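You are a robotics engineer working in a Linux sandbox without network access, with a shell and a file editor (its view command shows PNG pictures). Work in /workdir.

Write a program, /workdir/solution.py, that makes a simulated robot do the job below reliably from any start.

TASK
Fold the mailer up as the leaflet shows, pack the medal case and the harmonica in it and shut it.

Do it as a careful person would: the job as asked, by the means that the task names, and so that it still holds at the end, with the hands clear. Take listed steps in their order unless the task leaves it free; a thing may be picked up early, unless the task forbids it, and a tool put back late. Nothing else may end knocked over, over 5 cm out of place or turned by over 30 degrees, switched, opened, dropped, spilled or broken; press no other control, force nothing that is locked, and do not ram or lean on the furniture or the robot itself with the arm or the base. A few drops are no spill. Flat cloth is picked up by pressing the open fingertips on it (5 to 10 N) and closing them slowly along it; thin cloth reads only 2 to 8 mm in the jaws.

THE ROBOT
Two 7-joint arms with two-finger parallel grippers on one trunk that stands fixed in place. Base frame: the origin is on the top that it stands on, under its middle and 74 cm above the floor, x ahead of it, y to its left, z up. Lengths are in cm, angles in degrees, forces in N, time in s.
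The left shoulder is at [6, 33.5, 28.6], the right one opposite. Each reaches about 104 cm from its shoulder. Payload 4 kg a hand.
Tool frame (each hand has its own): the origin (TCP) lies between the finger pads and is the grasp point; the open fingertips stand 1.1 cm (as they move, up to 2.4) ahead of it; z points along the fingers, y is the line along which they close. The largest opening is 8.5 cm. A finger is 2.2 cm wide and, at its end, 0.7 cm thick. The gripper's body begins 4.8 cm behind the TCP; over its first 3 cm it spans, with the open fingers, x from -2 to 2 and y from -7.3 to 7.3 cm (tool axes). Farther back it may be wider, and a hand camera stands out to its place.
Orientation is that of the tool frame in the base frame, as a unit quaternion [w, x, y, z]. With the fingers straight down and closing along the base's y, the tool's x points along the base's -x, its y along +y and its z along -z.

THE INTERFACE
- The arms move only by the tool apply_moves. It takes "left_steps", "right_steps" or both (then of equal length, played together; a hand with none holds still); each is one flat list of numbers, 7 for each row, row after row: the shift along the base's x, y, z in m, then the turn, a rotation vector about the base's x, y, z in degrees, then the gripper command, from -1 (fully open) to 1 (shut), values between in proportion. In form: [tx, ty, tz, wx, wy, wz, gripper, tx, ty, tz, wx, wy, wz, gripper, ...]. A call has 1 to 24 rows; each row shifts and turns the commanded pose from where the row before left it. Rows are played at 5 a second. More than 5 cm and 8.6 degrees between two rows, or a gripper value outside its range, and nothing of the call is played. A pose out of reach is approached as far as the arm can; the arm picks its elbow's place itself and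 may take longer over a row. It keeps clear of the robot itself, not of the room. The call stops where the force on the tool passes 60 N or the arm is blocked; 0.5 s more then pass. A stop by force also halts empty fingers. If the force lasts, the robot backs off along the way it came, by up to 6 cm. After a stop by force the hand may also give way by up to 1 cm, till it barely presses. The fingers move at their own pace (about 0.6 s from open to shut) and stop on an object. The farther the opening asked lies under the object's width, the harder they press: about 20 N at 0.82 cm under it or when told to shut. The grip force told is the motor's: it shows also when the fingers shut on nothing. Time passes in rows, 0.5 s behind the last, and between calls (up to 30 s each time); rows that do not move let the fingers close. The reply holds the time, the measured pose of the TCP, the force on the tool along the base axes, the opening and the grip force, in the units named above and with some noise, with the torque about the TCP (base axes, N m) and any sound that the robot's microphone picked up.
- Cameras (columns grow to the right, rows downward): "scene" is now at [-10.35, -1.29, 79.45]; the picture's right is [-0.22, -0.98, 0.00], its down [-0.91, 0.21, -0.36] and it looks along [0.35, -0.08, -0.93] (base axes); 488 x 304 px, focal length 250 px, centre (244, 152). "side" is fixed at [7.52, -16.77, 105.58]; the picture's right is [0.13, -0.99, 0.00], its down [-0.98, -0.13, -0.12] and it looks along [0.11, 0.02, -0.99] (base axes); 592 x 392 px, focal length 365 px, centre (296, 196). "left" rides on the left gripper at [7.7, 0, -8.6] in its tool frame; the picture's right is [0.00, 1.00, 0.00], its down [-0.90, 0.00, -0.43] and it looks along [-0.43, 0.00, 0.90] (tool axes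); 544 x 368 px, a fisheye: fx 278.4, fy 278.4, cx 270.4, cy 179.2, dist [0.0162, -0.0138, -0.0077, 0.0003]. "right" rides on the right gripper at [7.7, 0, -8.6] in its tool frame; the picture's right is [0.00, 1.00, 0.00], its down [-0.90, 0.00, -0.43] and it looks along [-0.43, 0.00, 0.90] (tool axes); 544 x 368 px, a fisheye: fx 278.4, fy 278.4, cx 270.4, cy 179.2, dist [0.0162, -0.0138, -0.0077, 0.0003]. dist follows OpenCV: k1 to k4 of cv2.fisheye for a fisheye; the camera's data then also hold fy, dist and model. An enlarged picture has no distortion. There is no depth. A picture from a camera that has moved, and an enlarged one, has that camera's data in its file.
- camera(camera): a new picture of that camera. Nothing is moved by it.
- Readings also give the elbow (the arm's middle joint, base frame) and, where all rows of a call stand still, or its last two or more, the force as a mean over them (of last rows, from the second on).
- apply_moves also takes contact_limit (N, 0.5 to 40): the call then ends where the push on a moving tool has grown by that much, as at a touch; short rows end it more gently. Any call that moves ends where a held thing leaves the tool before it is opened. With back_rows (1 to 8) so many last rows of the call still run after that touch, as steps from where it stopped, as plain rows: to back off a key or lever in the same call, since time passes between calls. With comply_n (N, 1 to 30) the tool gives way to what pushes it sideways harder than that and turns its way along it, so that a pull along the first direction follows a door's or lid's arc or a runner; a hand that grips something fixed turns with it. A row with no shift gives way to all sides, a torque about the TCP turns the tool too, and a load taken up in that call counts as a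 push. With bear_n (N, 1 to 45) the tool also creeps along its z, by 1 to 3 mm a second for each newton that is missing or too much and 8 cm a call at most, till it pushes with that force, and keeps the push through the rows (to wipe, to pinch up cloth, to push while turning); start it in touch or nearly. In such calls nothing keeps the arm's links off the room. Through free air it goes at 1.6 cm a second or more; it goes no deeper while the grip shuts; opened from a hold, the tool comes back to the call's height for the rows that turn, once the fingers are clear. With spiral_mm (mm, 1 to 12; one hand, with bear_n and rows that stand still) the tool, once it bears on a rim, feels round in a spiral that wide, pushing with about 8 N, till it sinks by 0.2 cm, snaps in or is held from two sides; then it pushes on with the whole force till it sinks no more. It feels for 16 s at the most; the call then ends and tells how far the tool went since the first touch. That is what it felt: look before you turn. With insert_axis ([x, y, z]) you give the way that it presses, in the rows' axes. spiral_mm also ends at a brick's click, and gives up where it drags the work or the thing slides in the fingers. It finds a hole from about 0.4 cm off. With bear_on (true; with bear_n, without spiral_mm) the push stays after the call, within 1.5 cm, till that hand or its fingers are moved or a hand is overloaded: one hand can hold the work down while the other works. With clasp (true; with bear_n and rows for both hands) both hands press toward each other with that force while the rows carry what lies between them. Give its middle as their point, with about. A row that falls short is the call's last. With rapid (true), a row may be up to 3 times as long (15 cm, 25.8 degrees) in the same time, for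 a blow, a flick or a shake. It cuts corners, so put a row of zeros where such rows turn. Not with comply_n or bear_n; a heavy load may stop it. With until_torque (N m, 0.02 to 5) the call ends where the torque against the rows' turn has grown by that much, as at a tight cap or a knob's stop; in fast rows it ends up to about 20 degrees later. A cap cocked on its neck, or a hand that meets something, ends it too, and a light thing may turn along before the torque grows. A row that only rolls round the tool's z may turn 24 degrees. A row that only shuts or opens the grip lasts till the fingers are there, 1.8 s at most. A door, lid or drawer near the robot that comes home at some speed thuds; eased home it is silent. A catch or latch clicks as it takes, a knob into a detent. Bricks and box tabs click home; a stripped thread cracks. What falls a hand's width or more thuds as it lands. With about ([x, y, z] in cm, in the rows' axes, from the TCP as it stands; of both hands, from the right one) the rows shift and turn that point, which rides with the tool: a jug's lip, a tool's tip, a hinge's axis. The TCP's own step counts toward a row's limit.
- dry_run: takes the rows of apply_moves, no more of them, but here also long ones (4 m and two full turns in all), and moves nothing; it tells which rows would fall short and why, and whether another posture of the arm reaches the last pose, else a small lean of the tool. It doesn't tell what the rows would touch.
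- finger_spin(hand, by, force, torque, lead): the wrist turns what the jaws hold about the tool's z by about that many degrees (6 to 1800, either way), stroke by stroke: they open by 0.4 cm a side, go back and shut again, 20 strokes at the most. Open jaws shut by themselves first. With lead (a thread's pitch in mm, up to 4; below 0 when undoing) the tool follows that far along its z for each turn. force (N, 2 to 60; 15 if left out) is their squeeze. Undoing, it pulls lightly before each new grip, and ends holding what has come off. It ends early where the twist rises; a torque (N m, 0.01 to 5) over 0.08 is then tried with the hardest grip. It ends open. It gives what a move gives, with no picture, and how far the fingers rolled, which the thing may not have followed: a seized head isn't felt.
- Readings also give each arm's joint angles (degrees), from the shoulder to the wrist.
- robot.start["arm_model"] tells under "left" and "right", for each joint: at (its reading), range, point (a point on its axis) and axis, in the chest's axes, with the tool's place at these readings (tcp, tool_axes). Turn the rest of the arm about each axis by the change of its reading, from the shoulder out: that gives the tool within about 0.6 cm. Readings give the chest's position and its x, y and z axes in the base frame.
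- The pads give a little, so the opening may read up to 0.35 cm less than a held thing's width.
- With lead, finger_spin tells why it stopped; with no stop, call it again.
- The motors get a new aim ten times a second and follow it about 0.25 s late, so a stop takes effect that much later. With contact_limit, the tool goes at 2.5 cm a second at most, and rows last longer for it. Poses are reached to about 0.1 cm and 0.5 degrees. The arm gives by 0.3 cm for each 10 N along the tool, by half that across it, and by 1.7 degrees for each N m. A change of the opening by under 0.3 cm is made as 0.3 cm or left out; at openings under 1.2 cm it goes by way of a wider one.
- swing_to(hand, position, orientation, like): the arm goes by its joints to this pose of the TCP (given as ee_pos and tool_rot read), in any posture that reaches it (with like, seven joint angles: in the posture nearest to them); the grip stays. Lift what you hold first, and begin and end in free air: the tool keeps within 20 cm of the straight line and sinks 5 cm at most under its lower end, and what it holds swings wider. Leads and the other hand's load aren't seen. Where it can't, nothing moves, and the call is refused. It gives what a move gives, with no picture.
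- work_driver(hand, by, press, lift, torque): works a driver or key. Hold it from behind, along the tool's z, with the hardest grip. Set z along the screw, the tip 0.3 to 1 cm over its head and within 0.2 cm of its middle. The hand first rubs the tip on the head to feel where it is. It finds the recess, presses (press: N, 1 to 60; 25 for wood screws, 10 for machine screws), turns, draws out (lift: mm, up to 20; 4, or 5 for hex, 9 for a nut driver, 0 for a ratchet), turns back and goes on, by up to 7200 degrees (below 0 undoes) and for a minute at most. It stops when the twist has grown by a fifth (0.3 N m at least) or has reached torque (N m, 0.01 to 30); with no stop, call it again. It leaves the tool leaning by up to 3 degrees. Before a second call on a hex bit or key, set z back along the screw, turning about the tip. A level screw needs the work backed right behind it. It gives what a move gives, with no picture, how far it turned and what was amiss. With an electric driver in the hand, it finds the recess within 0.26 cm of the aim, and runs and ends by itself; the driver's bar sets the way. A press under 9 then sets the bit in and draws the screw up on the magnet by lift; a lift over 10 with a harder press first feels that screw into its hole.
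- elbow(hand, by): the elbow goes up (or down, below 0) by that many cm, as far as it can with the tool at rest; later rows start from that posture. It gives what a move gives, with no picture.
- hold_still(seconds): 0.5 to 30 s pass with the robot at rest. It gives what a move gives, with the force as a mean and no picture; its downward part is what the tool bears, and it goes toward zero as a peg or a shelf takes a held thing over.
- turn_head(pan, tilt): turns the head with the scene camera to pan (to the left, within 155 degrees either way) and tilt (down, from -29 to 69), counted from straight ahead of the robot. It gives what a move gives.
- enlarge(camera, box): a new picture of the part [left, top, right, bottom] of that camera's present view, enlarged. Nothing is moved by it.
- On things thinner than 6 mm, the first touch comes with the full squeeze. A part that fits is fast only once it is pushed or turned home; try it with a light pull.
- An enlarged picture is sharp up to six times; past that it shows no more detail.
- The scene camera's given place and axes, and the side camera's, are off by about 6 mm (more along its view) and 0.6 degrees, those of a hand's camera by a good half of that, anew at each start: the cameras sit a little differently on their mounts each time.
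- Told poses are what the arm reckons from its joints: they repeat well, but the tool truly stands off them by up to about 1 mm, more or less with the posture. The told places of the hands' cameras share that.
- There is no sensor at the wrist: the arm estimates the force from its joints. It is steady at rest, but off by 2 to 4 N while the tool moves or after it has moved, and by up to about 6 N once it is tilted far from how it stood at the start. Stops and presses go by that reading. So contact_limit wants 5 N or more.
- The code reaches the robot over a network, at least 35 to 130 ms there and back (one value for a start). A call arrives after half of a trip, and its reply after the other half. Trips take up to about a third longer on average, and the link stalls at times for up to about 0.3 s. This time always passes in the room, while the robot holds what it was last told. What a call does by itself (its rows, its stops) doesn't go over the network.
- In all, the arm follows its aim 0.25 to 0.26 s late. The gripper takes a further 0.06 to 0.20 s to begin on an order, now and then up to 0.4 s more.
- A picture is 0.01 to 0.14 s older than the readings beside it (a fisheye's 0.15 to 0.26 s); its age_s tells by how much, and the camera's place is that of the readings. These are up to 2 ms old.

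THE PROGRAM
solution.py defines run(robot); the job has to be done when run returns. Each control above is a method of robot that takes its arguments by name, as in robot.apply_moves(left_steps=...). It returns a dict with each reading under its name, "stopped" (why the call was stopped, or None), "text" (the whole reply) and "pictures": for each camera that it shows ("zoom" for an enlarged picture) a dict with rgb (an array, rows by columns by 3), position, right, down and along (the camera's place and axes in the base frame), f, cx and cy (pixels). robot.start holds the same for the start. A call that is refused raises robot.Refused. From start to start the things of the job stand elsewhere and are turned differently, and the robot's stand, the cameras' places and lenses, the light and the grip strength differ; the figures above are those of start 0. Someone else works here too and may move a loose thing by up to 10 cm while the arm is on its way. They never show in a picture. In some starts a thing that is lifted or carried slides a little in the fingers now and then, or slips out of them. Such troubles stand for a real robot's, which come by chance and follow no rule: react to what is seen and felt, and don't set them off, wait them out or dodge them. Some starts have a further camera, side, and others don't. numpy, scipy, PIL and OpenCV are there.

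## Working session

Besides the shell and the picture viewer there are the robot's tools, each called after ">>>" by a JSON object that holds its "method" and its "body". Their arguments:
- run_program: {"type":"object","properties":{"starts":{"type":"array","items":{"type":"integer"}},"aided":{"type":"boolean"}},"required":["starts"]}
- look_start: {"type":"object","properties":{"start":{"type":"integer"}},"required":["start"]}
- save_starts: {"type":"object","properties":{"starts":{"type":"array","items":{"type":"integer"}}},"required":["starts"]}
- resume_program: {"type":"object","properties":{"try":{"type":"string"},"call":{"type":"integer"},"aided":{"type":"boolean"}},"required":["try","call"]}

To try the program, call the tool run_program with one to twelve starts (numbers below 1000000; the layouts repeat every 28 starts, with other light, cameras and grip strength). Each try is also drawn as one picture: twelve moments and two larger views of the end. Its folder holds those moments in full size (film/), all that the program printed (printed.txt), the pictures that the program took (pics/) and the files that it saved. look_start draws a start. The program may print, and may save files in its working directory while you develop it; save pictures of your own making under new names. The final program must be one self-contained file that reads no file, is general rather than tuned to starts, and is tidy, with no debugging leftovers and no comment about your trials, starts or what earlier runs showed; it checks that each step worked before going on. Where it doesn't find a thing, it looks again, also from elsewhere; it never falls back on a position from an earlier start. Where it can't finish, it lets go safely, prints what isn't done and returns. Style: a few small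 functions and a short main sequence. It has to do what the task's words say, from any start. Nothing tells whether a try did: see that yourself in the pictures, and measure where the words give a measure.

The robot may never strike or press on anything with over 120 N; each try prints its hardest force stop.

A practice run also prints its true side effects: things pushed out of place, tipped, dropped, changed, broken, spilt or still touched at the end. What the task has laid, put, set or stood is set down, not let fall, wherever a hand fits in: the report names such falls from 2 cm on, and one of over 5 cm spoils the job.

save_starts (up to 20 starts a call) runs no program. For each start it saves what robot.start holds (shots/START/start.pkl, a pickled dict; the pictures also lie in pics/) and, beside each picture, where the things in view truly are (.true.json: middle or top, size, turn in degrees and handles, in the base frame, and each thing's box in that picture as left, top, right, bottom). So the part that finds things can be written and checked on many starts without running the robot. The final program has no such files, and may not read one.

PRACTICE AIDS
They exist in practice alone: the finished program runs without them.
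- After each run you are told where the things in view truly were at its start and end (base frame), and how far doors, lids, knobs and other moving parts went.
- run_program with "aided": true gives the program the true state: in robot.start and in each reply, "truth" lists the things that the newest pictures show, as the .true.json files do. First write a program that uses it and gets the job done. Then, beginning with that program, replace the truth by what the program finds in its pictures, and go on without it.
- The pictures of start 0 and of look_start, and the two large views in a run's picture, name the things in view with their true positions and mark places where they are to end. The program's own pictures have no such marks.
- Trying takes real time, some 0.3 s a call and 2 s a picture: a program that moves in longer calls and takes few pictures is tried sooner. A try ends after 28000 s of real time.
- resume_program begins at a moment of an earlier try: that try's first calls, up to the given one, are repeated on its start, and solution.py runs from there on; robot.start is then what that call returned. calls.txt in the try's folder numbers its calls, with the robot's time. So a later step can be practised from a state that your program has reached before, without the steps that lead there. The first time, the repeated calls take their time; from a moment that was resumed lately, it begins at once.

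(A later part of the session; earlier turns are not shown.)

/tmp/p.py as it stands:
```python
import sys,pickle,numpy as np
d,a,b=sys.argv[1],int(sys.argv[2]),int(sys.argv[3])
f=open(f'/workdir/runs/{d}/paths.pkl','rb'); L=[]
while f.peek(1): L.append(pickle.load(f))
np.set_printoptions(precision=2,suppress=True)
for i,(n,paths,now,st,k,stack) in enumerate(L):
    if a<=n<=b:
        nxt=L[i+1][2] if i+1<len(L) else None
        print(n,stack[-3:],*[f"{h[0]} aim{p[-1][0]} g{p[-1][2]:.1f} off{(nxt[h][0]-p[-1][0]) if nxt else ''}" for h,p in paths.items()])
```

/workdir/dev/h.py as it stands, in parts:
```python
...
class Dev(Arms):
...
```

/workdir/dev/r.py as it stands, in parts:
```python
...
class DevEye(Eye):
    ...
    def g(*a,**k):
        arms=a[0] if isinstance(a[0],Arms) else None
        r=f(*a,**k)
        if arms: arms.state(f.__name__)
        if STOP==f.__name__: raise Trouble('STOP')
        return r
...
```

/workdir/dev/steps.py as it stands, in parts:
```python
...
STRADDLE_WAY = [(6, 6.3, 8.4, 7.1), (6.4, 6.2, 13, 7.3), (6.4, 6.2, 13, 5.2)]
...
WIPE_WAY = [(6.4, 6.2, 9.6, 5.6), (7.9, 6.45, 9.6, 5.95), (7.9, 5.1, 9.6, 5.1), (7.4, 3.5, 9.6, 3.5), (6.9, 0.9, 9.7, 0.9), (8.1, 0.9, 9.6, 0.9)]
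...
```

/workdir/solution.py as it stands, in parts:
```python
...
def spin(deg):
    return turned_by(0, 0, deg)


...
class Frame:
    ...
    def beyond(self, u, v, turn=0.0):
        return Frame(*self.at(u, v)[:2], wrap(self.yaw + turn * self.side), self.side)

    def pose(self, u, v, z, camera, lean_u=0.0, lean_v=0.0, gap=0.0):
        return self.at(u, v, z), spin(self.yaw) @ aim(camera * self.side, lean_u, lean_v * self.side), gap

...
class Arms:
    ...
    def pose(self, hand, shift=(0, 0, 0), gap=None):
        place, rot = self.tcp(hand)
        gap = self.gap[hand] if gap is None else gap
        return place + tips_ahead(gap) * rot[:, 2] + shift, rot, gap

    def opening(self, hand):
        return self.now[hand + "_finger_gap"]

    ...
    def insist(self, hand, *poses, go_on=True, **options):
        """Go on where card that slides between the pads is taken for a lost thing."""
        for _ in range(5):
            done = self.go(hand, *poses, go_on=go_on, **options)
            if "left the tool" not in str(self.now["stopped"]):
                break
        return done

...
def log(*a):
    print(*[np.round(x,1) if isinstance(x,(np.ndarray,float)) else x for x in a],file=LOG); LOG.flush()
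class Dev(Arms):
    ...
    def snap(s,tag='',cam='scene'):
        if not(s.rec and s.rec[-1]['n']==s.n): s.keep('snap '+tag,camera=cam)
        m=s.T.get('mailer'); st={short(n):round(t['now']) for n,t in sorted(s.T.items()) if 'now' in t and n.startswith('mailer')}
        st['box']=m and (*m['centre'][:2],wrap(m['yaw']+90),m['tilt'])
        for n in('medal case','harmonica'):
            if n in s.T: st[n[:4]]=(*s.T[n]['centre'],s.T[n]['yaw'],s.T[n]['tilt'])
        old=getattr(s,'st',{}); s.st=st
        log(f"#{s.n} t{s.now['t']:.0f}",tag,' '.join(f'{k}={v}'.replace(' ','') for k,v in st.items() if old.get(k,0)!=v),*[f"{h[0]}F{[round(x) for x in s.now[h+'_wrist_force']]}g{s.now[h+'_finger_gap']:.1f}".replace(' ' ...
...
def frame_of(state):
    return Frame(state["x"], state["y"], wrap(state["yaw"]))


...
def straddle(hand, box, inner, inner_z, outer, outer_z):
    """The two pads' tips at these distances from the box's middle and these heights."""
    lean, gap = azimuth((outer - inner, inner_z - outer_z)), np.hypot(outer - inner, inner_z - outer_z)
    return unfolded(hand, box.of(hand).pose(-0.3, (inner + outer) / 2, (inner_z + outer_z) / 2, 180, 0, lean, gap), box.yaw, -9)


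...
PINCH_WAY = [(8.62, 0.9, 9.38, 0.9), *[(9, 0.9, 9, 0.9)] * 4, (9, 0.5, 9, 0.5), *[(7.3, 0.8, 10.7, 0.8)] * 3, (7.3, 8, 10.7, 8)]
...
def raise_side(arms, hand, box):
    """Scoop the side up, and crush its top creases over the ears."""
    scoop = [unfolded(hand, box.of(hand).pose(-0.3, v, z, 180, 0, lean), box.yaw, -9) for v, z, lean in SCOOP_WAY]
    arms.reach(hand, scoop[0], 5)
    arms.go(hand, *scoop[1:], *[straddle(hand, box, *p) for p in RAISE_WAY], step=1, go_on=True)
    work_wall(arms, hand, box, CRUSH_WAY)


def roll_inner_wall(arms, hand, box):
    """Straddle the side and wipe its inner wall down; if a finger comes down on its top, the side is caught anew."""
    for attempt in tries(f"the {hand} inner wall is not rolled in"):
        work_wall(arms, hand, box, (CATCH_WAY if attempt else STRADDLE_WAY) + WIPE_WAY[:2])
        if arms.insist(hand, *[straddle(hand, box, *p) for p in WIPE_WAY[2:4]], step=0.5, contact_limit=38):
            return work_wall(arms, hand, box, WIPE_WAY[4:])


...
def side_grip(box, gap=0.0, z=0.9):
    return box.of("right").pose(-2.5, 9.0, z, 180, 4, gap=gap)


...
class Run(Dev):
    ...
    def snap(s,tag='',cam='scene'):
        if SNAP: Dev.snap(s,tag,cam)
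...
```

```bash
cd /workdir; grep -H "fold_wing\|shut_lid" runs/12*/log.txt runs/11[3-7]*/log.txt | sed 's/runs.//; s/.log.txt//' | cut -c1-170 | tail -60; cat runs/120_start125/printed.txt | head
```

```text
120_start100:#440 t1028 fold_wing FW=90 LDW=172 D=9 RIW=94 RWT=86 box=(21.4,0.2,0.0,0) meda=(21.4,0.1,1.3,0.0,0) harm=(19.5,0.4,3.2,-90.0,0) lF[-1,-2,-5]g0.6
120_start100:#455 t1068 fold_wing BW=90 RDW=172 box=(21.7,0.1,0.0,0) meda=(21.7,0.0,1.3,0.0,0) harm=(19.8,0.3,3.2,-90.0,0) rF[-1,0,0]g0.6
120_start100:#471 t1111 shut_lid BW=91 FW=89 LDW=103 D=66 RDW=102 TF=104 box=(21.7,0.0,0.0,0) meda=(21.7,-0.1,1.3,0.0,0) harm=(19.8,0.2,3.2,-90.0,0)
120_start105:#498 t1114 fold_wing BW=90 FW=90 LDW=172 D=9 RIW=90 RWT=91 box=(21.4,0.3,0.0,0) meda=(21.8,0.4,1.3,-180.0,0) harm=(19.4,0.3,3.2,90.0,0) lF[0,8,8]g0.6
120_start105:#514 t1158 fold_wing D=8 RDW=172 RWT=89 box=(21.6,0.3,0.0,0) meda=(22.1,0.2,1.3,-179.0,0) harm=(19.7,0.1,3.2,91.0,0) rF[8,-3,3]g0.5
120_start105:#530 t1201 shut_lid BW=91 FW=89 LDW=103 D=65 RDW=103 TF=104 box=(21.7,0.0,-1.0,0) meda=(22.1,0.0,1.3,-180.0,0) harm=(19.8,-0.1,3.2,90.0,0)
120_start107:#578 t1265 fold_wing LDW=172 D=10 RIW=86 RWT=94 box=(21.5,0.1,0.0,0) meda=(22.0,0.0,1.3,0.0,0) harm=(19.2,0.6,3.2,-91.0,0) lF[-1,-1,0]g0.6
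120_start107:#593 t1307 fold_wing D=9 RDW=172 RWT=93 box=(21.7,0.1,0.0,0) meda=(22.3,-0.2,1.3,0.0,0) harm=(19.6,0.4,3.2,-90.0,0) rF[-3,0,-2]g0.5
120_start107:#609 t1350 shut_lid BW=91 FW=89 LDW=103 D=65 RDW=102 TF=104 box=(22.0,-0.2,-1.0,0) meda=(22.6,-0.5,1.3,0.0,0) harm=(19.8,0.1,3.2,-91.0,0)
120_start108:#467 t1103 fold_wing FW=90 LDW=172 D=8 RIW=90 RWT=91 box=(21.3,0.1,0.0,0) meda=(21.7,0.2,1.3,-180.0,0) harm=(19.6,0.3,3.2,91.0,0) lF[0,0,0]g0.6
120_start108:#483 t1147 fold_wing BW=90 RDW=172 RWT=90 box=(21.6,0.1,0.0,0) meda=(21.9,0.1,1.3,-179.0,0) harm=(19.9,0.2,3.2,92.0,0) rF[-3,-6,0]g0.6
120_start108:#499 t1192 shut_lid BW=91 FW=89 LDW=103 D=65 RDW=102 TF=104 box=(21.4,-0.1,0.0,0) meda=(21.7,-0.1,1.3,-179.0,0) harm=(19.7,0.0,3.2,92.0,0)
120_start109:#682 t1486 fold_wing BW=90 LDW=172 D=11 RIW=90 RWT=90 box=(21.4,0.2,0.0,0) meda=(21.8,0.1,1.3,0.0,0) harm=(19.1,-0.4,3.2,-88.0,0) lF[2,-3,-2]g0.5
120_start109:#697 t1529 fold_wing BW=89 D=10 RDW=172 RWT=89 box=(21.5,0.1,0.0,0) meda=(22.1,-0.1,1.3,0.0,0) harm=(19.5,-0.7,3.2,-87.0,0) rF[-1,-2,4]g0.6
120_start109:#713 t1574 shut_lid BW=91 FW=89 LDW=103 D=65 RDW=103 TF=104 box=(21.7,-0.2,-1.0,0) meda=(22.1,-0.3,1.3,0.0,0) harm=(19.5,-0.9,3.2,-87.0,0)
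120_start110:#472 t1067 fold_wing BW=90 LDW=172 D=10 RIW=90 RWT=90 meda=(21.7,0.2,1.3,-179.0,0) harm=(19.6,0.1,3.2,91.0,0) lF[0,7,2]g0.5
120_start110:#488 t1111 fold_wing RDW=172 RWT=89 box=(21.5,-0.1,1.0,0) meda=(21.9,-0.2,1.3,-177.0,0) harm=(19.8,-0.3,3.2,93.0,0) rF[-3,-6,-1]g0.6
120_start110:#504 t1154 shut_lid BW=91 FW=89 LDW=103 D=65 RDW=103 TF=104 box=(21.3,-0.2,0.0,0) meda=(21.7,-0.3,1.3,-179.0,0) harm=(19.6,-0.4,3.2,92.0,0)
120_start115:#642 t1510 fold_wing BW=88 LDW=172 D=1 RIW=86 RWT=94 TF=16 meda=(21.6,-0.1,1.3,0.0,0) harm=(20.5,0.0,3.2,91.0,0) lF[-4,1,8]g0.6
120_start115:#657 t1553 fold_wing BW=90 D=-1 RDW=172 RWT=93 box=(21.7,0.1,0.0,0) meda=(21.9,-0.2,1.3,0.0,0) harm=(20.9,-0.2,3.2,92.0,0) rF[-4,0,-2]g0.5
120_start115:#673 t1596 shut_lid BW=91 FW=89 LDW=103 D=66 RDW=102 TF=104 box=(21.9,0.0,-1.0,0) meda=(21.9,-0.3,1.3,0.0,0) harm=(21.0,-0.3,3.2,91.0,0)
120_start125:#625 t1502 fold_wing LDW=172 D=1 RIW=92 RWT=89 TF=17 box=(21.3,0.1,0.0,0) harm=(19.7,0.1,3.2,90.0,0) lF[0,-4,-6]g0.6
120_start125:Trouble: the right wing is not folded ['run', 'do_job', 'g', 'close_box', 'g', 'fold_wing', 'tries']
120_start99:#452 t1048 fold_wing BW=90 LDW=172 D=11 RIW=92 RWT=88 lF[5,2,3]g0.6
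120_start99:#467 t1088 fold_wing BW=89 LWT=83 D=10 RDW=172 RWT=87 box=(21.5,0.2,0.0,0) meda=(21.7,0.7,1.3,1.0,0) harm=(19.4,0.0,3.2,92.0,0) rF[1,-1,4]g0.5
120_start99:#483 t1132 shut_lid BW=91 FW=89 LDW=103 D=65 RDW=102 TF=104 box=(21.4,-0.1,-1.0,0) meda=(21.6,0.4,1.3,-1.0,0) harm=(19.2,-0.2,3.2,91.0,0)
117_start101:#474 t1090 fold_wing BW=90 LDW=172 D=8 RIW=88 RWT=93 box=(21.3,0.2,0.0,0) meda=(21.8,0.6,1.3,-180.0,0) harm=(19.5,0.1,3.2,91.0,0) lF[5,4,-1]g0.6
117_start101:#489 t1132 fold_wing BW=89 RDW=172 RWT=91 box=(21.6,0.1,0.0,0) meda=(22.1,0.4,1.3,-179.0,0) harm=(19.9,-0.1,3.2,92.0,0) rF[-1,0,3]g0.6
117_start101:#505 t1177 shut_lid BW=91 FW=89 LDW=103 D=65 RDW=103 TF=104 box=(21.7,0.0,0.0,0) meda=(22.2,0.3,1.3,-179.0,0) harm=(20.0,-0.2,3.2,92.0,0)
117_start76:#476 t1074 fold_wing FW=90 LDW=172 D=9 RIW=92 RWT=89 TF=0 box=(21.4,0.2,0.0,0) meda=(21.8,0.2,1.3,180.0,0) harm=(19.9,0.2,3.2,-91.0,0) lF[1,2,-2]g0.6
117_start76:#491 t1116 fold_wing BW=90 D=8 RDW=172 RWT=87 box=(21.6,0.3,0.0,0) meda=(22.0,0.2,1.3,180.0,0) harm=(20.1,0.1,3.2,-91.0,0) rF[-1,1,-1]g0.5
117_start76:#507 t1159 shut_lid BW=91 FW=89 LDW=103 D=66 RDW=102 TF=104 box=(21.7,0.1,-1.0,0) meda=(22.0,0.0,1.3,179.0,0) harm=(20.2,0.0,3.2,-91.0,0)
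117_start85:#430 t1017 fold_wing LDW=172 D=9 RIW=92 RWT=89 box=(21.4,0.2,0.0,0) meda=(21.8,0.3,1.3,180.0,0) harm=(19.2,0.5,3.2,-90.0,0) lF[-4,-1,4]g0.6
117_start85:#446 t1062 fold_wing BW=89 D=8 RDW=172 RWT=88 box=(21.6,0.2,0.0,0) meda=(22.1,0.2,1.3,-179.0,0) harm=(19.5,0.3,3.2,-89.0,0) rF[2,-4,1]g0.5
117_start85:#462 t1106 shut_lid BW=91 FW=89 LDW=103 D=66 RDW=103 TF=104 box=(21.7,-0.1,-1.0,0) meda=(22.1,-0.1,1.3,180.0,0) harm=(19.6,0.1,3.2,-90.0,0)
117_start86:#574 t1397 fold_wing BW=90 FW=90 LDW=172 D=1 RWT=84 TF=17 box=(21.4,0.2,0.0,0) meda=(22.0,0.1,1.3,180.0,0) lF[-1,-1,4]g0.6
117_start86:#590 t1440 fold_wing D=0 RIW=96 RDW=172 box=(21.7,0.1,0.0,0) meda=(22.2,0.0,1.3,-180.0,0) harm=(19.9,0.5,3.2,91.0,0)
117_start86:#606 t1484 shut_lid BW=91 FW=89 LDW=103 D=66 RDW=102 TF=104 box=(21.9,-0.1,1.0,0) meda=(22.4,-0.2,1.3,-179.0,0) harm=(20.2,0.2,3.2,92.0,0)
117_start88:#444 t1088 fold_wing FW=90 LDW=172 D=10 RIW=86 RWT=94 box=(21.3,0.1,0.0,0) meda=(21.7,-0.6,1.3,-179.0,0) harm=(19.5,0.2,3.2,89.0,0) lF[2,0,-2]g0.6
117_start88:#459 t1130 fold_wing BW=90 RDW=172 RWT=93 box=(21.4,0.1,0.0,0) meda=(21.8,-0.8,1.3,-179.0,0) harm=(19.7,-0.1,3.2,90.0,0) rF[-3,-6,1]g0.5
117_start88:#475 t1174 shut_lid BW=91 FW=89 LDW=103 D=65 RDW=102 TF=104 box=(21.5,-0.2,-1.0,0) meda=(21.8,-1.0,1.3,180.0,0) harm=(19.7,-0.3,3.2,89.0,0)
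117_start89:#429 t1002 fold_wing BW=90 FW=90 LDW=172 D=8 RIW=90 RWT=90 box=(21.4,0.1,0.0,0) meda=(21.5,0.6,1.3,-180.0,0) harm=(19.4,0.2,3.2,90.0,0) lF[-2,-3,1]g0.6
117_start89:#444 t1044 fold_wing BW=89 LWT=83 RDW=172 RWT=89 box=(21.6,0.1,0.0,0) meda=(21.6,0.5,1.3,-179.0,0) harm=(19.6,0.0,3.2,91.0,0) rF[-1,2,0]g0.5
117_start89:#460 t1088 shut_lid BW=91 FW=89 LDW=103 D=65 RDW=103 TF=104 box=(21.8,0.0,-1.0,0) meda=(21.9,0.4,1.3,-180.0,0) harm=(19.8,-0.1,3.2,90.0,0)
117_start90:#439 t1066 fold_wing FW=90 LDW=172 D=9 RIW=89 RWT=91 box=(21.3,0.1,0.0,0) meda=(21.5,-0.1,1.3,-180.0,0) harm=(19.7,0.5,3.2,90.0,0) lF[-1,0,2]g0.6
117_start90:#454 t1110 fold_wing BW=90 D=8 RDW=172 RWT=90 box=(21.6,0.0,1.0,0) meda=(21.8,-0.3,1.3,-179.0,0) harm=(20.1,0.3,3.2,91.0,0) rF[1,-2,3]g0.6
117_start90:#470 t1156 shut_lid BW=91 FW=89 LDW=103 D=66 RDW=103 TF=104 box=(21.7,-0.1,0.0,0) meda=(21.9,-0.4,1.3,-179.0,0) harm=(20.2,0.2,3.2,91.0,0)
117_start91:#454 t1023 fold_wing FW=90 LDW=172 D=8 RIW=86 RWT=94 box=(21.3,0.2,0.0,0) meda=(21.5,0.2,1.3,0.0,0) harm=(19.7,0.2,3.2,90.0,0) lF[-2,1,2]g0.6
117_start91:#470 t1064 fold_wing BW=90 RDW=172 RWT=93 box=(21.5,0.2,1.0,0) meda=(21.7,0.1,1.3,1.0,0) harm=(20.1,0.1,3.2,91.0,0) rF[2,-7,0]g0.5
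117_start91:#486 t1108 shut_lid BW=91 FW=89 LDW=103 D=65 RIW=87 RDW=102 TF=104 box=(21.7,0.0,0.0,0) meda=(21.8,-0.1,1.3,0.0,0) harm=(20.2,-0.1,3.2,91.0,0)
117_start92:#449 t1048 fold_wing LDW=172 D=10 RIW=90 RWT=90 box=(21.3,0.2,0.0,0) meda=(21.5,0.2,1.3,-179.0,0) harm=(19.0,0.2,3.2,91.0,0) lF[-1,2,2]g0.6
117_start92:#464 t1089 fold_wing BW=89 D=8 RDW=172 RWT=89 box=(21.5,0.2,0.0,0) meda=(21.8,0.2,1.3,-179.0,0) harm=(19.3,0.2,3.2,91.0,0) rF[1,0,2]g0.6
117_start92:#480 t1135 shut_lid BW=91 FW=89 LDW=103 D=66 RIW=91 RDW=103 TF=104 box=(21.8,0.0,0.0,0) meda=(22.0,0.0,1.3,-179.0,0) harm=(19.6,-0.1,3.2,91.0,0)
117_start94:#468 t1090 fold_wing LDW=172 D=12 RIW=90 RWT=91 box=(21.3,0.2,0.0,0) meda=(21.5,0.3,1.3,-180.0,0) harm=(18.9,-0.5,3.2,-85.0,0) lF[1,0,1]g0.6
117_start94:#483 t1133 fold_wing D=11 RDW=172 RWT=90 box=(21.5,0.2,1.0,0) meda=(21.7,0.2,1.3,-179.0,0) harm=(19.1,-0.7,3.2,-84.0,0) rF[-1,-1,5]g0.6
117_start94:#499 t1177 shut_lid BW=91 FW=89 LDW=103 D=65 RDW=103 TF=104 box=(21.5,0.0,0.0,0) meda=(21.6,0.1,1.3,180.0,0) harm=(19.0,-0.8,3.2,-85.0,0)
117_start95:#622 t1494 fold_wing LDW=172 D=1 RIW=96 TF=17 box=(21.5,0.1,0.0,0) meda=(21.8,0.3,1.3,180.0,0) harm=(19.9,-0.2,3.2,-90.0,0) lF[-5,2,1]g0.6
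117_start95:#638 t1538 fold_wing D=0 RDW=172 box=(21.7,0.1,0.0,0) meda=(22.0,0.3,1.3,-180.0,0) harm=(20.0,-0.3,3.2,-89.0,0) rF[1,-1,-4]g0.6
117_start95:#654 t1582 shut_lid FW=89 LDW=103 LWT=82 D=66 RDW=102 TF=56 box=(21.6,0.1,1.0,0) meda=(22.1,0.3,1.3,-178.0,0) harm=(20.3,-0.3,3.2,-88.0,0)
```

```bash
cd /workdir; python - <<'E'
import pickle,glob
for d in sorted(glob.glob('runs/120_*')):
    f=open(d+'/rec.pkl','rb'); g=[]
    while f.peek(1):
        r=pickle.load(f)
        n=r['now']
        for h in('left','right'):
            if n[h+'_gripper_force']>5 and n[h+'_finger_gap']>.3: g.append((h[0],n[h+'_gripper_force'],n[h+'_finger_gap']))
    print(d,g[-4:])
E
```

```text
runs/120_start100 [('l', 17.9, 0.57), ('r', 19.9, 0.92), ('l', 17.8, 0.57), ('r', 11.8, 0.57)]
runs/120_start102 [('r', 36.2, 0.92), ('r', 36.2, 0.92), ('r', 35.9, 0.92), ('r', 35.4, 0.92)]
runs/120_start105 [('l', 39.7, 0.56), ('r', 42.2, 0.92), ('l', 39.9, 0.56), ('r', 39.1, 0.53)]
runs/120_start107 [('l', 38.1, 0.58), ('r', 39.5, 0.94), ('l', 37.5, 0.58), ('r', 37.2, 0.47)]
runs/120_start108 [('l', 5.6, 0.55), ('r', 23.5, 0.94), ('l', 21.9, 0.55), ('r', 10.8, 0.55)]
runs/120_start109 [('l', 37.0, 0.52), ('r', 40.0, 0.93), ('l', 37.3, 0.52), ('r', 8.8, 0.61)]
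runs/120_start110 [('l', 35.6, 0.52), ('r', 37.6, 0.91), ('l', 35.2, 0.52), ('r', 35.9, 0.57)]
runs/120_start115 [('l', 29.4, 0.56), ('r', 31.9, 0.93), ('l', 29.3, 0.56), ('r', 29.5, 0.53)]
runs/120_start123 [('r', 27.9, 0.92), ('r', 27.9, 0.92), ('r', 28.0, 0.92), ('r', 28.0, 0.92)]
runs/120_start125 [('r', 44.3, 0.92), ('r', 44.3, 0.92), ('l', 5.4, 0.56), ('r', 44.2, 0.92)]
runs/120_start98 [('r', 31.9, 0.91), ('r', 31.9, 0.91), ('r', 31.2, 0.91), ('r', 31.2, 0.91)]
runs/120_start99 [('l', 39.1, 0.55), ('r', 40.6, 0.92), ('l', 38.5, 0.55), ('r', 38.1, 0.53)]
```

```bash
cd /workdir; cat > dev/x.py <<'E'
SNAP=True
RESUME=('120_start123',454)
def work_wall(arms, hand, box, way):
    for p in way:
        arms.insist(hand, straddle(hand, box, *p), step=0.5)
        arms.snap(str(p).replace(' ','')+f" g{arms.opening(hand):.2f} f{arms.now[hand+'_gripper_force']:.0f}")
def do_job(arms,eye):
    hand='left'; box=frame_of(eye.mailer)
    box = box.beyond(0, (arms.pose("right")[0] - side_grip(box)[0]) @ spin(box.yaw)[:, 1])
    log('box',box.x,box.y,box.yaw)
    raise_side(arms,hand,box); roll_inner_wall(arms,hand,box)
    work_wall(arms,hand,box,PINCH_WAY[:3])
    if arms.opening(hand)<0.6:
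        work_wall(arms,hand,box,[(8.4,0.9,9.6,0.9),(8.4,4,9.6,4),(8.4,7,9.6,7),(8.4,10,9.6,10)])
E
dev/mk model see eye items steps lid main r x; python -c "import ast;ast.parse(open('solution.py').read())"
```

```text
(no output)
```

>>> {"method": "resume_program", "body": {"try": "120_start123", "call": 454, "aided": true}}

```text
start 123: the program ran to its end; ended at 1213 s after 38 calls; force stops 0; side effects: kb box is still touched; kb box right side is still touched; kb box right inner is still touched; kb box left side is still touched; kb box left inner is still touched; picture: runs/121_start123/film.png
truly, at the start (base frame, cm): mailer middle [13.1, -11.4, 0.2], turned -83.0 degrees; medal case middle [10.9, 16.7, 1.0], turned -35.0 degrees; mailer inside top [13.5, -11.4, 0.3], turned -83.0 degrees; harmonica middle [4.9, -48.4, 1.0], turned 44.0 degrees; mailer tuck flap middle [38.6, -8.2, 0.2], turned to -0.0 degrees (shut 90.0, open 0.0); mailer lid middle [30.4, -9.2, 0.2], turned to -0.0 degrees (shut 90.0, open 0.0); mailer left lid wing middle [29.1, 1.2, 0.2], turned to 0.0 degrees (shut 90.0, open 0.0); mailer leaflet middle [47.2, 14.8, 13.3], turned -75.0 degrees; mailer right lid wing middle [31.7, -19.7, 0.2], turned to 0.0 degrees (shut 90.0, open 0.0); mailer back wall middle [21.8, -10.3, 0.2], turned to -0.0 degrees (shut 90.0, open 0.0); mailer left back ear middle [20.2, 1.1, 0.2], turned to 0.0 degrees (shut 90.0, open 0.0); mailer right back ear middle [23.1, -21.7, 0.2], turned to 0.0 degrees (shut 90.0, open 0.0); mailer left outer wall middle [11.5, 1.0, 0.2], turned to -0.0 degrees (shut 90.0, open 0.0); mailer left wall top middle [11.1, 4.4, 0.2], turned to 0.0 degrees (shut 90.0, open 0.0); dock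 leaflet middle [51.9, -35.0, 13.3], turned 90.0 degrees; mailer left inner wall middle [10.6, 7.8, 0.2], turned to 0.0 degrees (shut 90.0, open 0.0)
truly, at the end (base frame, cm): mailer middle [21.4, -2.8, 0.2], turned -105.0 degrees; medal case middle [28.1, -44.1, 1.0], turned -60.0 degrees; mailer inside top [21.8, -2.9, 0.3], turned -105.0 degrees; harmonica middle [4.9, -48.4, 1.0], turned 44.0 degrees; mailer left inner wall middle [23.7, 5.5, 3.5], turned to 105.5 degrees (shut 90.0, open 0.0); mailer left outer wall middle [23.8, 6.2, 3.3], turned to 90.0 degrees (shut 90.0, open 0.0); mailer right front ear middle [16.1, -10.7, 3.1], turned to 89.5 degrees (shut 90.0, open 0.0); mailer right outer wall middle [19.0, -11.9, 3.3], turned to 89.6 degrees (shut 90.0, open 0.0); mailer right inner wall middle [19.2, -11.2, 3.4], turned to 93.1 degrees (shut 90.0, open 0.0); mailer left front ear middle [20.8, 6.7, 3.1], turned to 89.6 degrees (shut 90.0, open 0.0); mailer left wall top middle [23.7, 5.8, 6.5], turned to 74.7 degrees (shut 90.0, open 0.0); mailer left back ear middle [26.8, 5.0, 3.1], turned to 89.6 degrees (shut 90.0, open 0.0); mailer right wall top middle [19.1, -11.5, 6.5], turned to 87.4 degrees (shut 90.0, open 0.0); mailer right back ear middle [22.1, -12.4, 3.1], turned to 89.5 degrees (shut 90.0, open 0.0); mailer front wall middle [16.0, -1.4, 3.3], turned to 90.9 degrees (shut 90.0, open 0.0); mailer left lid wing middle [29.8, 5.8, 12.0], turned to -7.1 degrees (shut 90.0, open 0.0)
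truly, parts that move: mailer tuck flap turns from 90 (shut) to 0 (open) degrees: -0 at the start, -0 to 42 on the way, 16.7 at the end; mailer lid turns from 90 (shut) to 0 (open) degrees: -0 at the start, -1.5 to 12.8 on the way, -1.3 at the end; mailer left lid wing turns from 90 (shut) to 0 (open) degrees: 0 at the start, -19 to 0.8 on the way, -7.1 at the end; mailer right lid wing turns from 90 (shut) to 0 (open) degrees: 0 at the start, 0 to 1.1 on the way, 0.6 at the end; mailer back wall turns from 90 (shut) to 0 (open) degrees: -0 at the start, -0.1 to 146.3 on the way, 90.8 at the end; mailer left back ear turns from 90 (shut) to 0 (open) degrees: 0 at the start, -23.6 to 168.9 on the way, 89.6 at the end; mailer right back ear turns from 90 (shut) to 0 (open) degrees: 0 at the start, -23.6 to 157.4 on the way, 89.5 at the end; mailer left outer wall turns from 90 (shut) to 0 (open) degrees: -0 at the start, -0.4 to 90.5 on the way, 90 at the end
```

```bash
cd /workdir; cat runs/121_start123/log.txt | cut -c1-200
```

```text
box 21.5 -3.0 -15.4
#461 t1188 (5.7,7.8,8.45,7.1) g2.76 f1 BW=91 FW=91 LBE=92 LFE=92 LIW=61 LDW=-7 LOW=90 LWT=17 D=-1 RBE=90 RFE=90 RIW=93 RDW=1 ROW=90 RWT=87 TF=17 box=(21.4,-2.9,-15.0,0) meda=(28.1,-44.1,1.0,-60.0,0) h
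#463 t1189 (5.6,7.2,8.2,6.6) g2.80 f1 LIW=52 LWT=49 lF[-1,0,8]g2.8
#465 t1190 (5.4,6.7,7.9,6.25) g2.56 f0 LIW=51 LWT=64 lF[-1,0,5]g2.6
#467 t1191 (5.2,6.7,7.7,6.25) g2.56 f0  lF[-1,0,4]g2.6
#469 t1191 (5.2,6.7,7.7,6.25) g2.56 f0 LWT=65 lF[-1,0,4]g2.6
#471 t1192 (5.2,6.7,7.7,6.25) g2.56 f0  lF[-1,0,4]g2.6
#473 t1194 (6,6.3,8.4,7.1) g2.52 f0 LIW=52 LOW=80 LWT=59
#475 t1196 (6.4,6.2,13,7.3) g6.72 f0 LIW=54 LOW=75 LWT=60
#477 t1197 (6.4,6.2,13,5.2) g6.72 f0 
#479 t1198 (6.4,6.2,9.6,5.6) g3.28 f2 LIW=50 LOW=90 LWT=55
#481 t1200 (7.9,6.45,9.6,5.95) g1.76 f7 LIW=60 LWT=61 box=(21.4,-2.8,-15.0,0) lF[-1,0,-1]g1.8
#484 t1204 (6.9,0.9,9.7,0.9) g2.88 f3 LIW=64 LWT=97
#486 t1206 (8.1,0.9,9.6,0.9) g1.96 f17 LBE=90 LFE=90 LIW=94 LOW=89 LWT=77 lF[-3,-1,4]g2.0
#488 t1206 (8.62,0.9,9.38,0.9) g0.92 f11 LIW=109 LOW=90 LWT=71 lF[-1,1,3]g0.9
#490 t1212 (9,0.9,9,0.9) g0.92 f11 LIW=106 LWT=74 lF[-2,2,7]g0.9
#492 t1213 (9,0.9,9,0.9) g0.92 f11 LWT=75 lF[-2,2,6]g0.9
DONE 1212.7 cpu 3.0
```

```bash
cd /workdir; cat > dev/x.py <<'E'
RESUME=('120_start123',454)
def work_wall(arms, hand, box, way):
    for p in way:
        arms.insist(hand, straddle(hand, box, *p), step=0.5)
        if p in(STRADDLE_WAY[-1],WIPE_WAY[0],WIPE_WAY[1],WIPE_WAY[-1]): Dev.snap(arms,str(p).replace(' ','')+f" g{arms.opening(hand):.2f} f{arms.now[hand+'_gripper_force']:.0f}")
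def do_job(arms,eye):
    hand='left'; box=frame_of(eye.mailer)
    box = box.beyond(0, (arms.pose("right")[0] - side_grip(box)[0]) @ spin(box.yaw)[:, 1])
    log('box',box.x,box.y,box.yaw)
    raise_side(arms,hand,box); roll_inner_wall(arms,hand,box)
E
dev/mk model see eye items steps lid main r x
```

```text
(no output)
```

>>> {"method": "resume_program", "body": {"try": "120_start123", "call": 454, "aided": true}}

```text
start 123: the program ran to its end; ended at 1206 s after 24 calls; force stops 0; side effects: kb box is still touched; kb box right side is still touched; kb box right inner is still touched; kb box left side is still touched; kb box left inner is still touched; picture: runs/122_start123/film.png
truly, at the start (base frame, cm): mailer middle [13.1, -11.4, 0.2], turned -83.0 degrees; medal case middle [10.9, 16.7, 1.0], turned -35.0 degrees; mailer inside top [13.5, -11.4, 0.3], turned -83.0 degrees; harmonica middle [4.9, -48.4, 1.0], turned 44.0 degrees; mailer tuck flap middle [38.6, -8.2, 0.2], turned to -0.0 degrees (shut 90.0, open 0.0); mailer lid middle [30.4, -9.2, 0.2], turned to -0.0 degrees (shut 90.0, open 0.0); mailer left lid wing middle [29.1, 1.2, 0.2], turned to 0.0 degrees (shut 90.0, open 0.0); mailer leaflet middle [47.2, 14.8, 13.3], turned -75.0 degrees; mailer right lid wing middle [31.7, -19.7, 0.2], turned to 0.0 degrees (shut 90.0, open 0.0); mailer back wall middle [21.8, -10.3, 0.2], turned to -0.0 degrees (shut 90.0, open 0.0); mailer left back ear middle [20.2, 1.1, 0.2], turned to 0.0 degrees (shut 90.0, open 0.0); mailer right back ear middle [23.1, -21.7, 0.2], turned to 0.0 degrees (shut 90.0, open 0.0); mailer left outer wall middle [11.5, 1.0, 0.2], turned to -0.0 degrees (shut 90.0, open 0.0); mailer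 left wall top middle [11.1, 4.4, 0.2], turned to 0.0 degrees (shut 90.0, open 0.0); dock leaflet middle [51.9, -35.0, 13.3], turned 90.0 degrees; mailer left inner wall middle [10.6, 7.8, 0.2], turned to 0.0 degrees (shut 90.0, open 0.0)
truly, at the end (base frame, cm): mailer middle [21.4, -2.8, 0.2], turned -105.0 degrees; medal case middle [28.1, -44.1, 1.0], turned -60.0 degrees; mailer inside top [21.8, -2.9, 0.3], turned -105.0 degrees; harmonica middle [4.9, -48.4, 1.0], turned 44.0 degrees; mailer left inner wall middle [23.5, 5.1, 3.6], turned to 96.7 degrees (shut 90.0, open 0.0); mailer left outer wall middle [23.8, 6.2, 3.3], turned to 89.3 degrees (shut 90.0, open 0.0); mailer right outer wall middle [19.0, -11.9, 3.3], turned to 89.6 degrees (shut 90.0, open 0.0); mailer right inner wall middle [19.1, -11.2, 3.4], turned to 93.1 degrees (shut 90.0, open 0.0); mailer left front ear middle [20.7, 6.7, 3.1], turned to 89.5 degrees (shut 90.0, open 0.0); mailer left wall top middle [23.7, 5.9, 6.6], turned to 74.8 degrees (shut 90.0, open 0.0); mailer left back ear middle [26.7, 5.1, 3.1], turned to 89.5 degrees (shut 90.0, open 0.0); mailer right wall top middle [19.1, -11.5, 6.5], turned to 87.4 degrees (shut 90.0, open 0.0); mailer front wall middle [16.0, -1.4, 3.3], turned to 90.9 degrees (shut 90.0, open 0.0); mailer back wall middle [26.8, -4.3, 3.3], turned to 90.8 degrees (shut 90.0, open 0.0); mailer left lid wing middle [29.8, 5.8, 12.0], turned to -7.1 degrees (shut 90.0, open 0.0); mailer right lid wing middle [24.1, -14.5, 12.0], turned to 0.6 degrees (shut 90.0, open 0.0)
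truly, parts that move: mailer tuck flap turns from 90 (shut) to 0 (open) degrees: -0 at the start, -0 to 16.7 on the way, 16.7 at the end; mailer lid turns from 90 (shut) to 0 (open) degrees: -0 at the start, -1.3 to -0 on the way, -1.3 at the end; mailer left lid wing turns from 90 (shut) to 0 (open) degrees: 0 at the start, -7.2 to 0 on the way, -7.1 at the end; mailer right lid wing turns from 90 (shut) to 0 (open) degrees: 0 at the start, 0 to 0.6 on the way, 0.6 at the end; mailer back wall turns from 90 (shut) to 0 (open) degrees: -0 at the start, -0 to 90.9 on the way, 90.8 at the end; mailer left back ear turns from 90 (shut) to 0 (open) degrees: 0 at the start, 0 to 92.8 on the way, 89.5 at the end; mailer right back ear turns from 90 (shut) to 0 (open) degrees: 0 at the start, 0 to 0 on the way, 0 at the end; mailer left outer wall turns from 90 (shut) to 0 (open) degrees: -0 at the start, -0 to 90.5 on the way, 89.3 at the end
```

```bash
cd /workdir; cat runs/122_start123/log.txt | cut -c1-200
```

```text
box 21.5 -3.0 -15.4
#469 t1196 (6.4,6.2,13,5.2) g6.76 f0 BW=91 FW=91 LBE=92 LFE=92 LIW=56 LDW=-7 LOW=73 LWT=57 D=-1 RBE=90 RFE=90 RIW=93 RDW=1 ROW=90 RWT=87 TF=17 box=(21.4,-2.9,-15.0,0) meda=(28.1,-44.1,1.0,-60.0,0) har
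#471 t1198 (6.4,6.2,9.6,5.6) g3.28 f2 LIW=53 LOW=90 LWT=53
#474 t1200 (7.9,6.45,9.6,5.95) g1.76 f7 LIW=65 LWT=58 box=(21.4,-2.8,-15.0,1) lF[0,-1,-1]g1.8
#478 t1206 (8.1,0.9,9.6,0.9) g1.83 f15 LBE=90 LFE=90 LIW=96 LOW=89 LWT=75 box=(21.4,-2.8,-15.0,0) lF[0,-2,3]g1.8
DONE 1205.5 cpu 1.9
```

```bash
cd /workdir; python /tmp/p.py 122_start123 454 490 | cut -c1-120 | sed 's/\[.*\] l aim/ /'; python /tmp/p.py 120_start123 457 473 | cut -c1-120| sed 's/\[.*\] l aim/ /'; tail -8 runs/120_start98/log.txt | cut -c1-200; sed -n 457,476p runs/120_start123/calls.txt | tr '\n' ' '; echo; cat runs/122_start123/calls.txt | tail -24| tr '\n' ' '
```

```text
454  [24.   38.    5.15] g0.0 off[-0.01  0.01  0.03]
456  [27.43 19.75  0.78] g0.0 off[0.02 0.03 0.01]
457  [23.07  3.97  8.07] g2.7 off[-0.09  0.03  0.03]
459  [23.06  3.92  7.62] g2.8 off[0.01 0.   0.25]
460  [23.01  3.75  7.07] g2.7 off[0.03 0.07 0.2 ]
461  [22.94  3.51  6.64] g2.5 off[ 0.04 -0.07  0.24]
462  [22.89  3.32  6.64] g2.5 off[ 0.01 -0.04  0.14]
463  [22.89  3.32  6.64] g2.5 off[ 0.   -0.05  0.13]
464  [22.89  3.32  6.64] g2.5 off[ 0.   -0.06  0.12]
465  [23.09  4.04  6.86] g2.5 off[-0.02 -0.03  0.04]
466  [23.76  6.45  6.92] g6.7 off[-0.02 -0.01  0.01]
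467  [23.76  6.45  5.87] g6.7 off[ 0.01 -0.01  0.04]
469  [23.3   4.81  6.07] g3.3 off[ 0.03 -0.02 -0.04]
471  [23.5   5.53  6.29] g1.8 off[-0.04 -0.03 -0.11]
472  [23.5   5.53  6.29] g1.8 off[-0.02 -0.02 -0.06]
474  [23.44  5.29  3.67] g2.2 off[0.07 0.04 0.09]
475  [23.38  5.1   1.07] g2.8 off[-0.02  0.05  0.07]
476  [23.53  5.63  1.07] g1.5 off
457  [23.08  3.99  8.07] g2.7 off[ 0.05  0.07 -0.01]
459  [23.06  3.94  7.62] g2.8 off[0.04 0.06 0.28]
460  [23.02  3.77  7.07] g2.7 off[0.02 0.   0.3 ]
461  [22.95  3.53  6.64] g2.5 off[ 0.01 -0.02  0.21]
462  [22.9   3.34  6.64] g2.5 off[-0.02 -0.03  0.19]
463  [22.9   3.34  6.64] g2.5 off[-0.02 -0.04  0.19]
464  [22.9   3.34  6.64] g2.5 off[-0.03 -0.05  0.19]
465  [23.1   4.06  6.86] g2.5 off[-0.05 -0.01 -0.02]
466  [23.76  6.47  6.92] g6.7 off[ 0.01 -0.03 -0.06]
467  [23.76  6.47  5.87] g6.7 off[-0.01 -0.08 -0.1 ]
468  [23.31  4.83  6.07] g3.3 off[ 0.04  0.06 -0.14]
469  [23.51  5.55  6.29] g1.8 off[ 0.02 -0.01 -0.13]
470  [23.44  5.31  3.67] g2.2 off[ 0.12 -0.03 -0.  ]
471  [23.39  5.12  1.07] g2.8 off[ 0.03  0.06 -0.1 ]
472  [23.54  5.65  1.07] g1.5 off[ 0.02  0.06 -0.1 ]
473  [23.58  5.79  1.07] g0.8 off[ 0.06  0.17 -0.15]
#409 t1056 EYE! build_side x1 (21.7,-2.9,-14.9) err(0.28,-0.03,0.1)
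#421 t1101 EYE! build_side x1 (21.7,-2.8,-14.3) err(0.34,0.00,-0.3) lid=3/-1 left back ear=95/91
#422 t1101 EYE! build_side x1 (21.7,-2.8,-14.3) err(0.31,0.00,-0.3) lid=3/-1
#434 t1145 EYE build_side x1 (21.7,-2.7,-14.4) err(0.24,0.07,0.6) lid=3/-1 left front ear=97/93
#447 t1182 EYE build_side x1 (21.6,-3.0,-14.4) err(0.23,0.04,0.6) left inner=27/25
  ! RETRY the left side's tabs do not click home
  ! RETRY the left side's tabs do not click home
Trouble: the left side's tabs do not click home ['run', 'do_job', 'g', 'build_sides', 'g', 'build_side', 'tries']
457 1181.3 s apply_moves 458 1186.8 s apply_moves 459 1187.7 s apply_moves 460 1188.5 s apply_moves 461 1189.4 s apply_moves 462 1190.3 s apply_moves 463 1191.1 s apply_moves 464 1191.9 s apply_moves 465 1192.6 s apply_moves 466 1194.1 s apply_moves 467 1196.8 s apply_moves 468 1197.9 s apply_moves 469 1199.3 s apply_moves 470 1201.0 s apply_moves 471 1202.9 s apply_moves 472 1204.7 s apply_moves 473 1205.6 s apply_moves 474 1206.6 s apply_moves 475 1207.5 s apply_moves 476 1208.3 s apply_moves 
455 1176.3 s apply_moves 456 1177.2 s elbow 457 1180.5 s apply_moves 458 1185.9 s apply_moves 459 1186.9 s apply_moves 460 1187.6 s apply_moves 461 1188.7 s apply_moves 462 1189.6 s apply_moves 463 1190.4 s apply_moves 464 1191.1 s apply_moves 465 1191.9 s apply_moves 466 1193.2 s apply_moves 467 1195.2 s apply_moves 468 1196.3 s apply_moves 469 1196.4 s camera 470 1197.7 s apply_moves 471 1197.8 s camera 472 1199.0 s apply_moves 473 1199.7 s apply_moves 474 1199.8 s camera 475 1202.3 s apply_moves 476 1204.5 s apply_moves 477 1205.5 s apply_moves 478 1205.6 s camera 
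```

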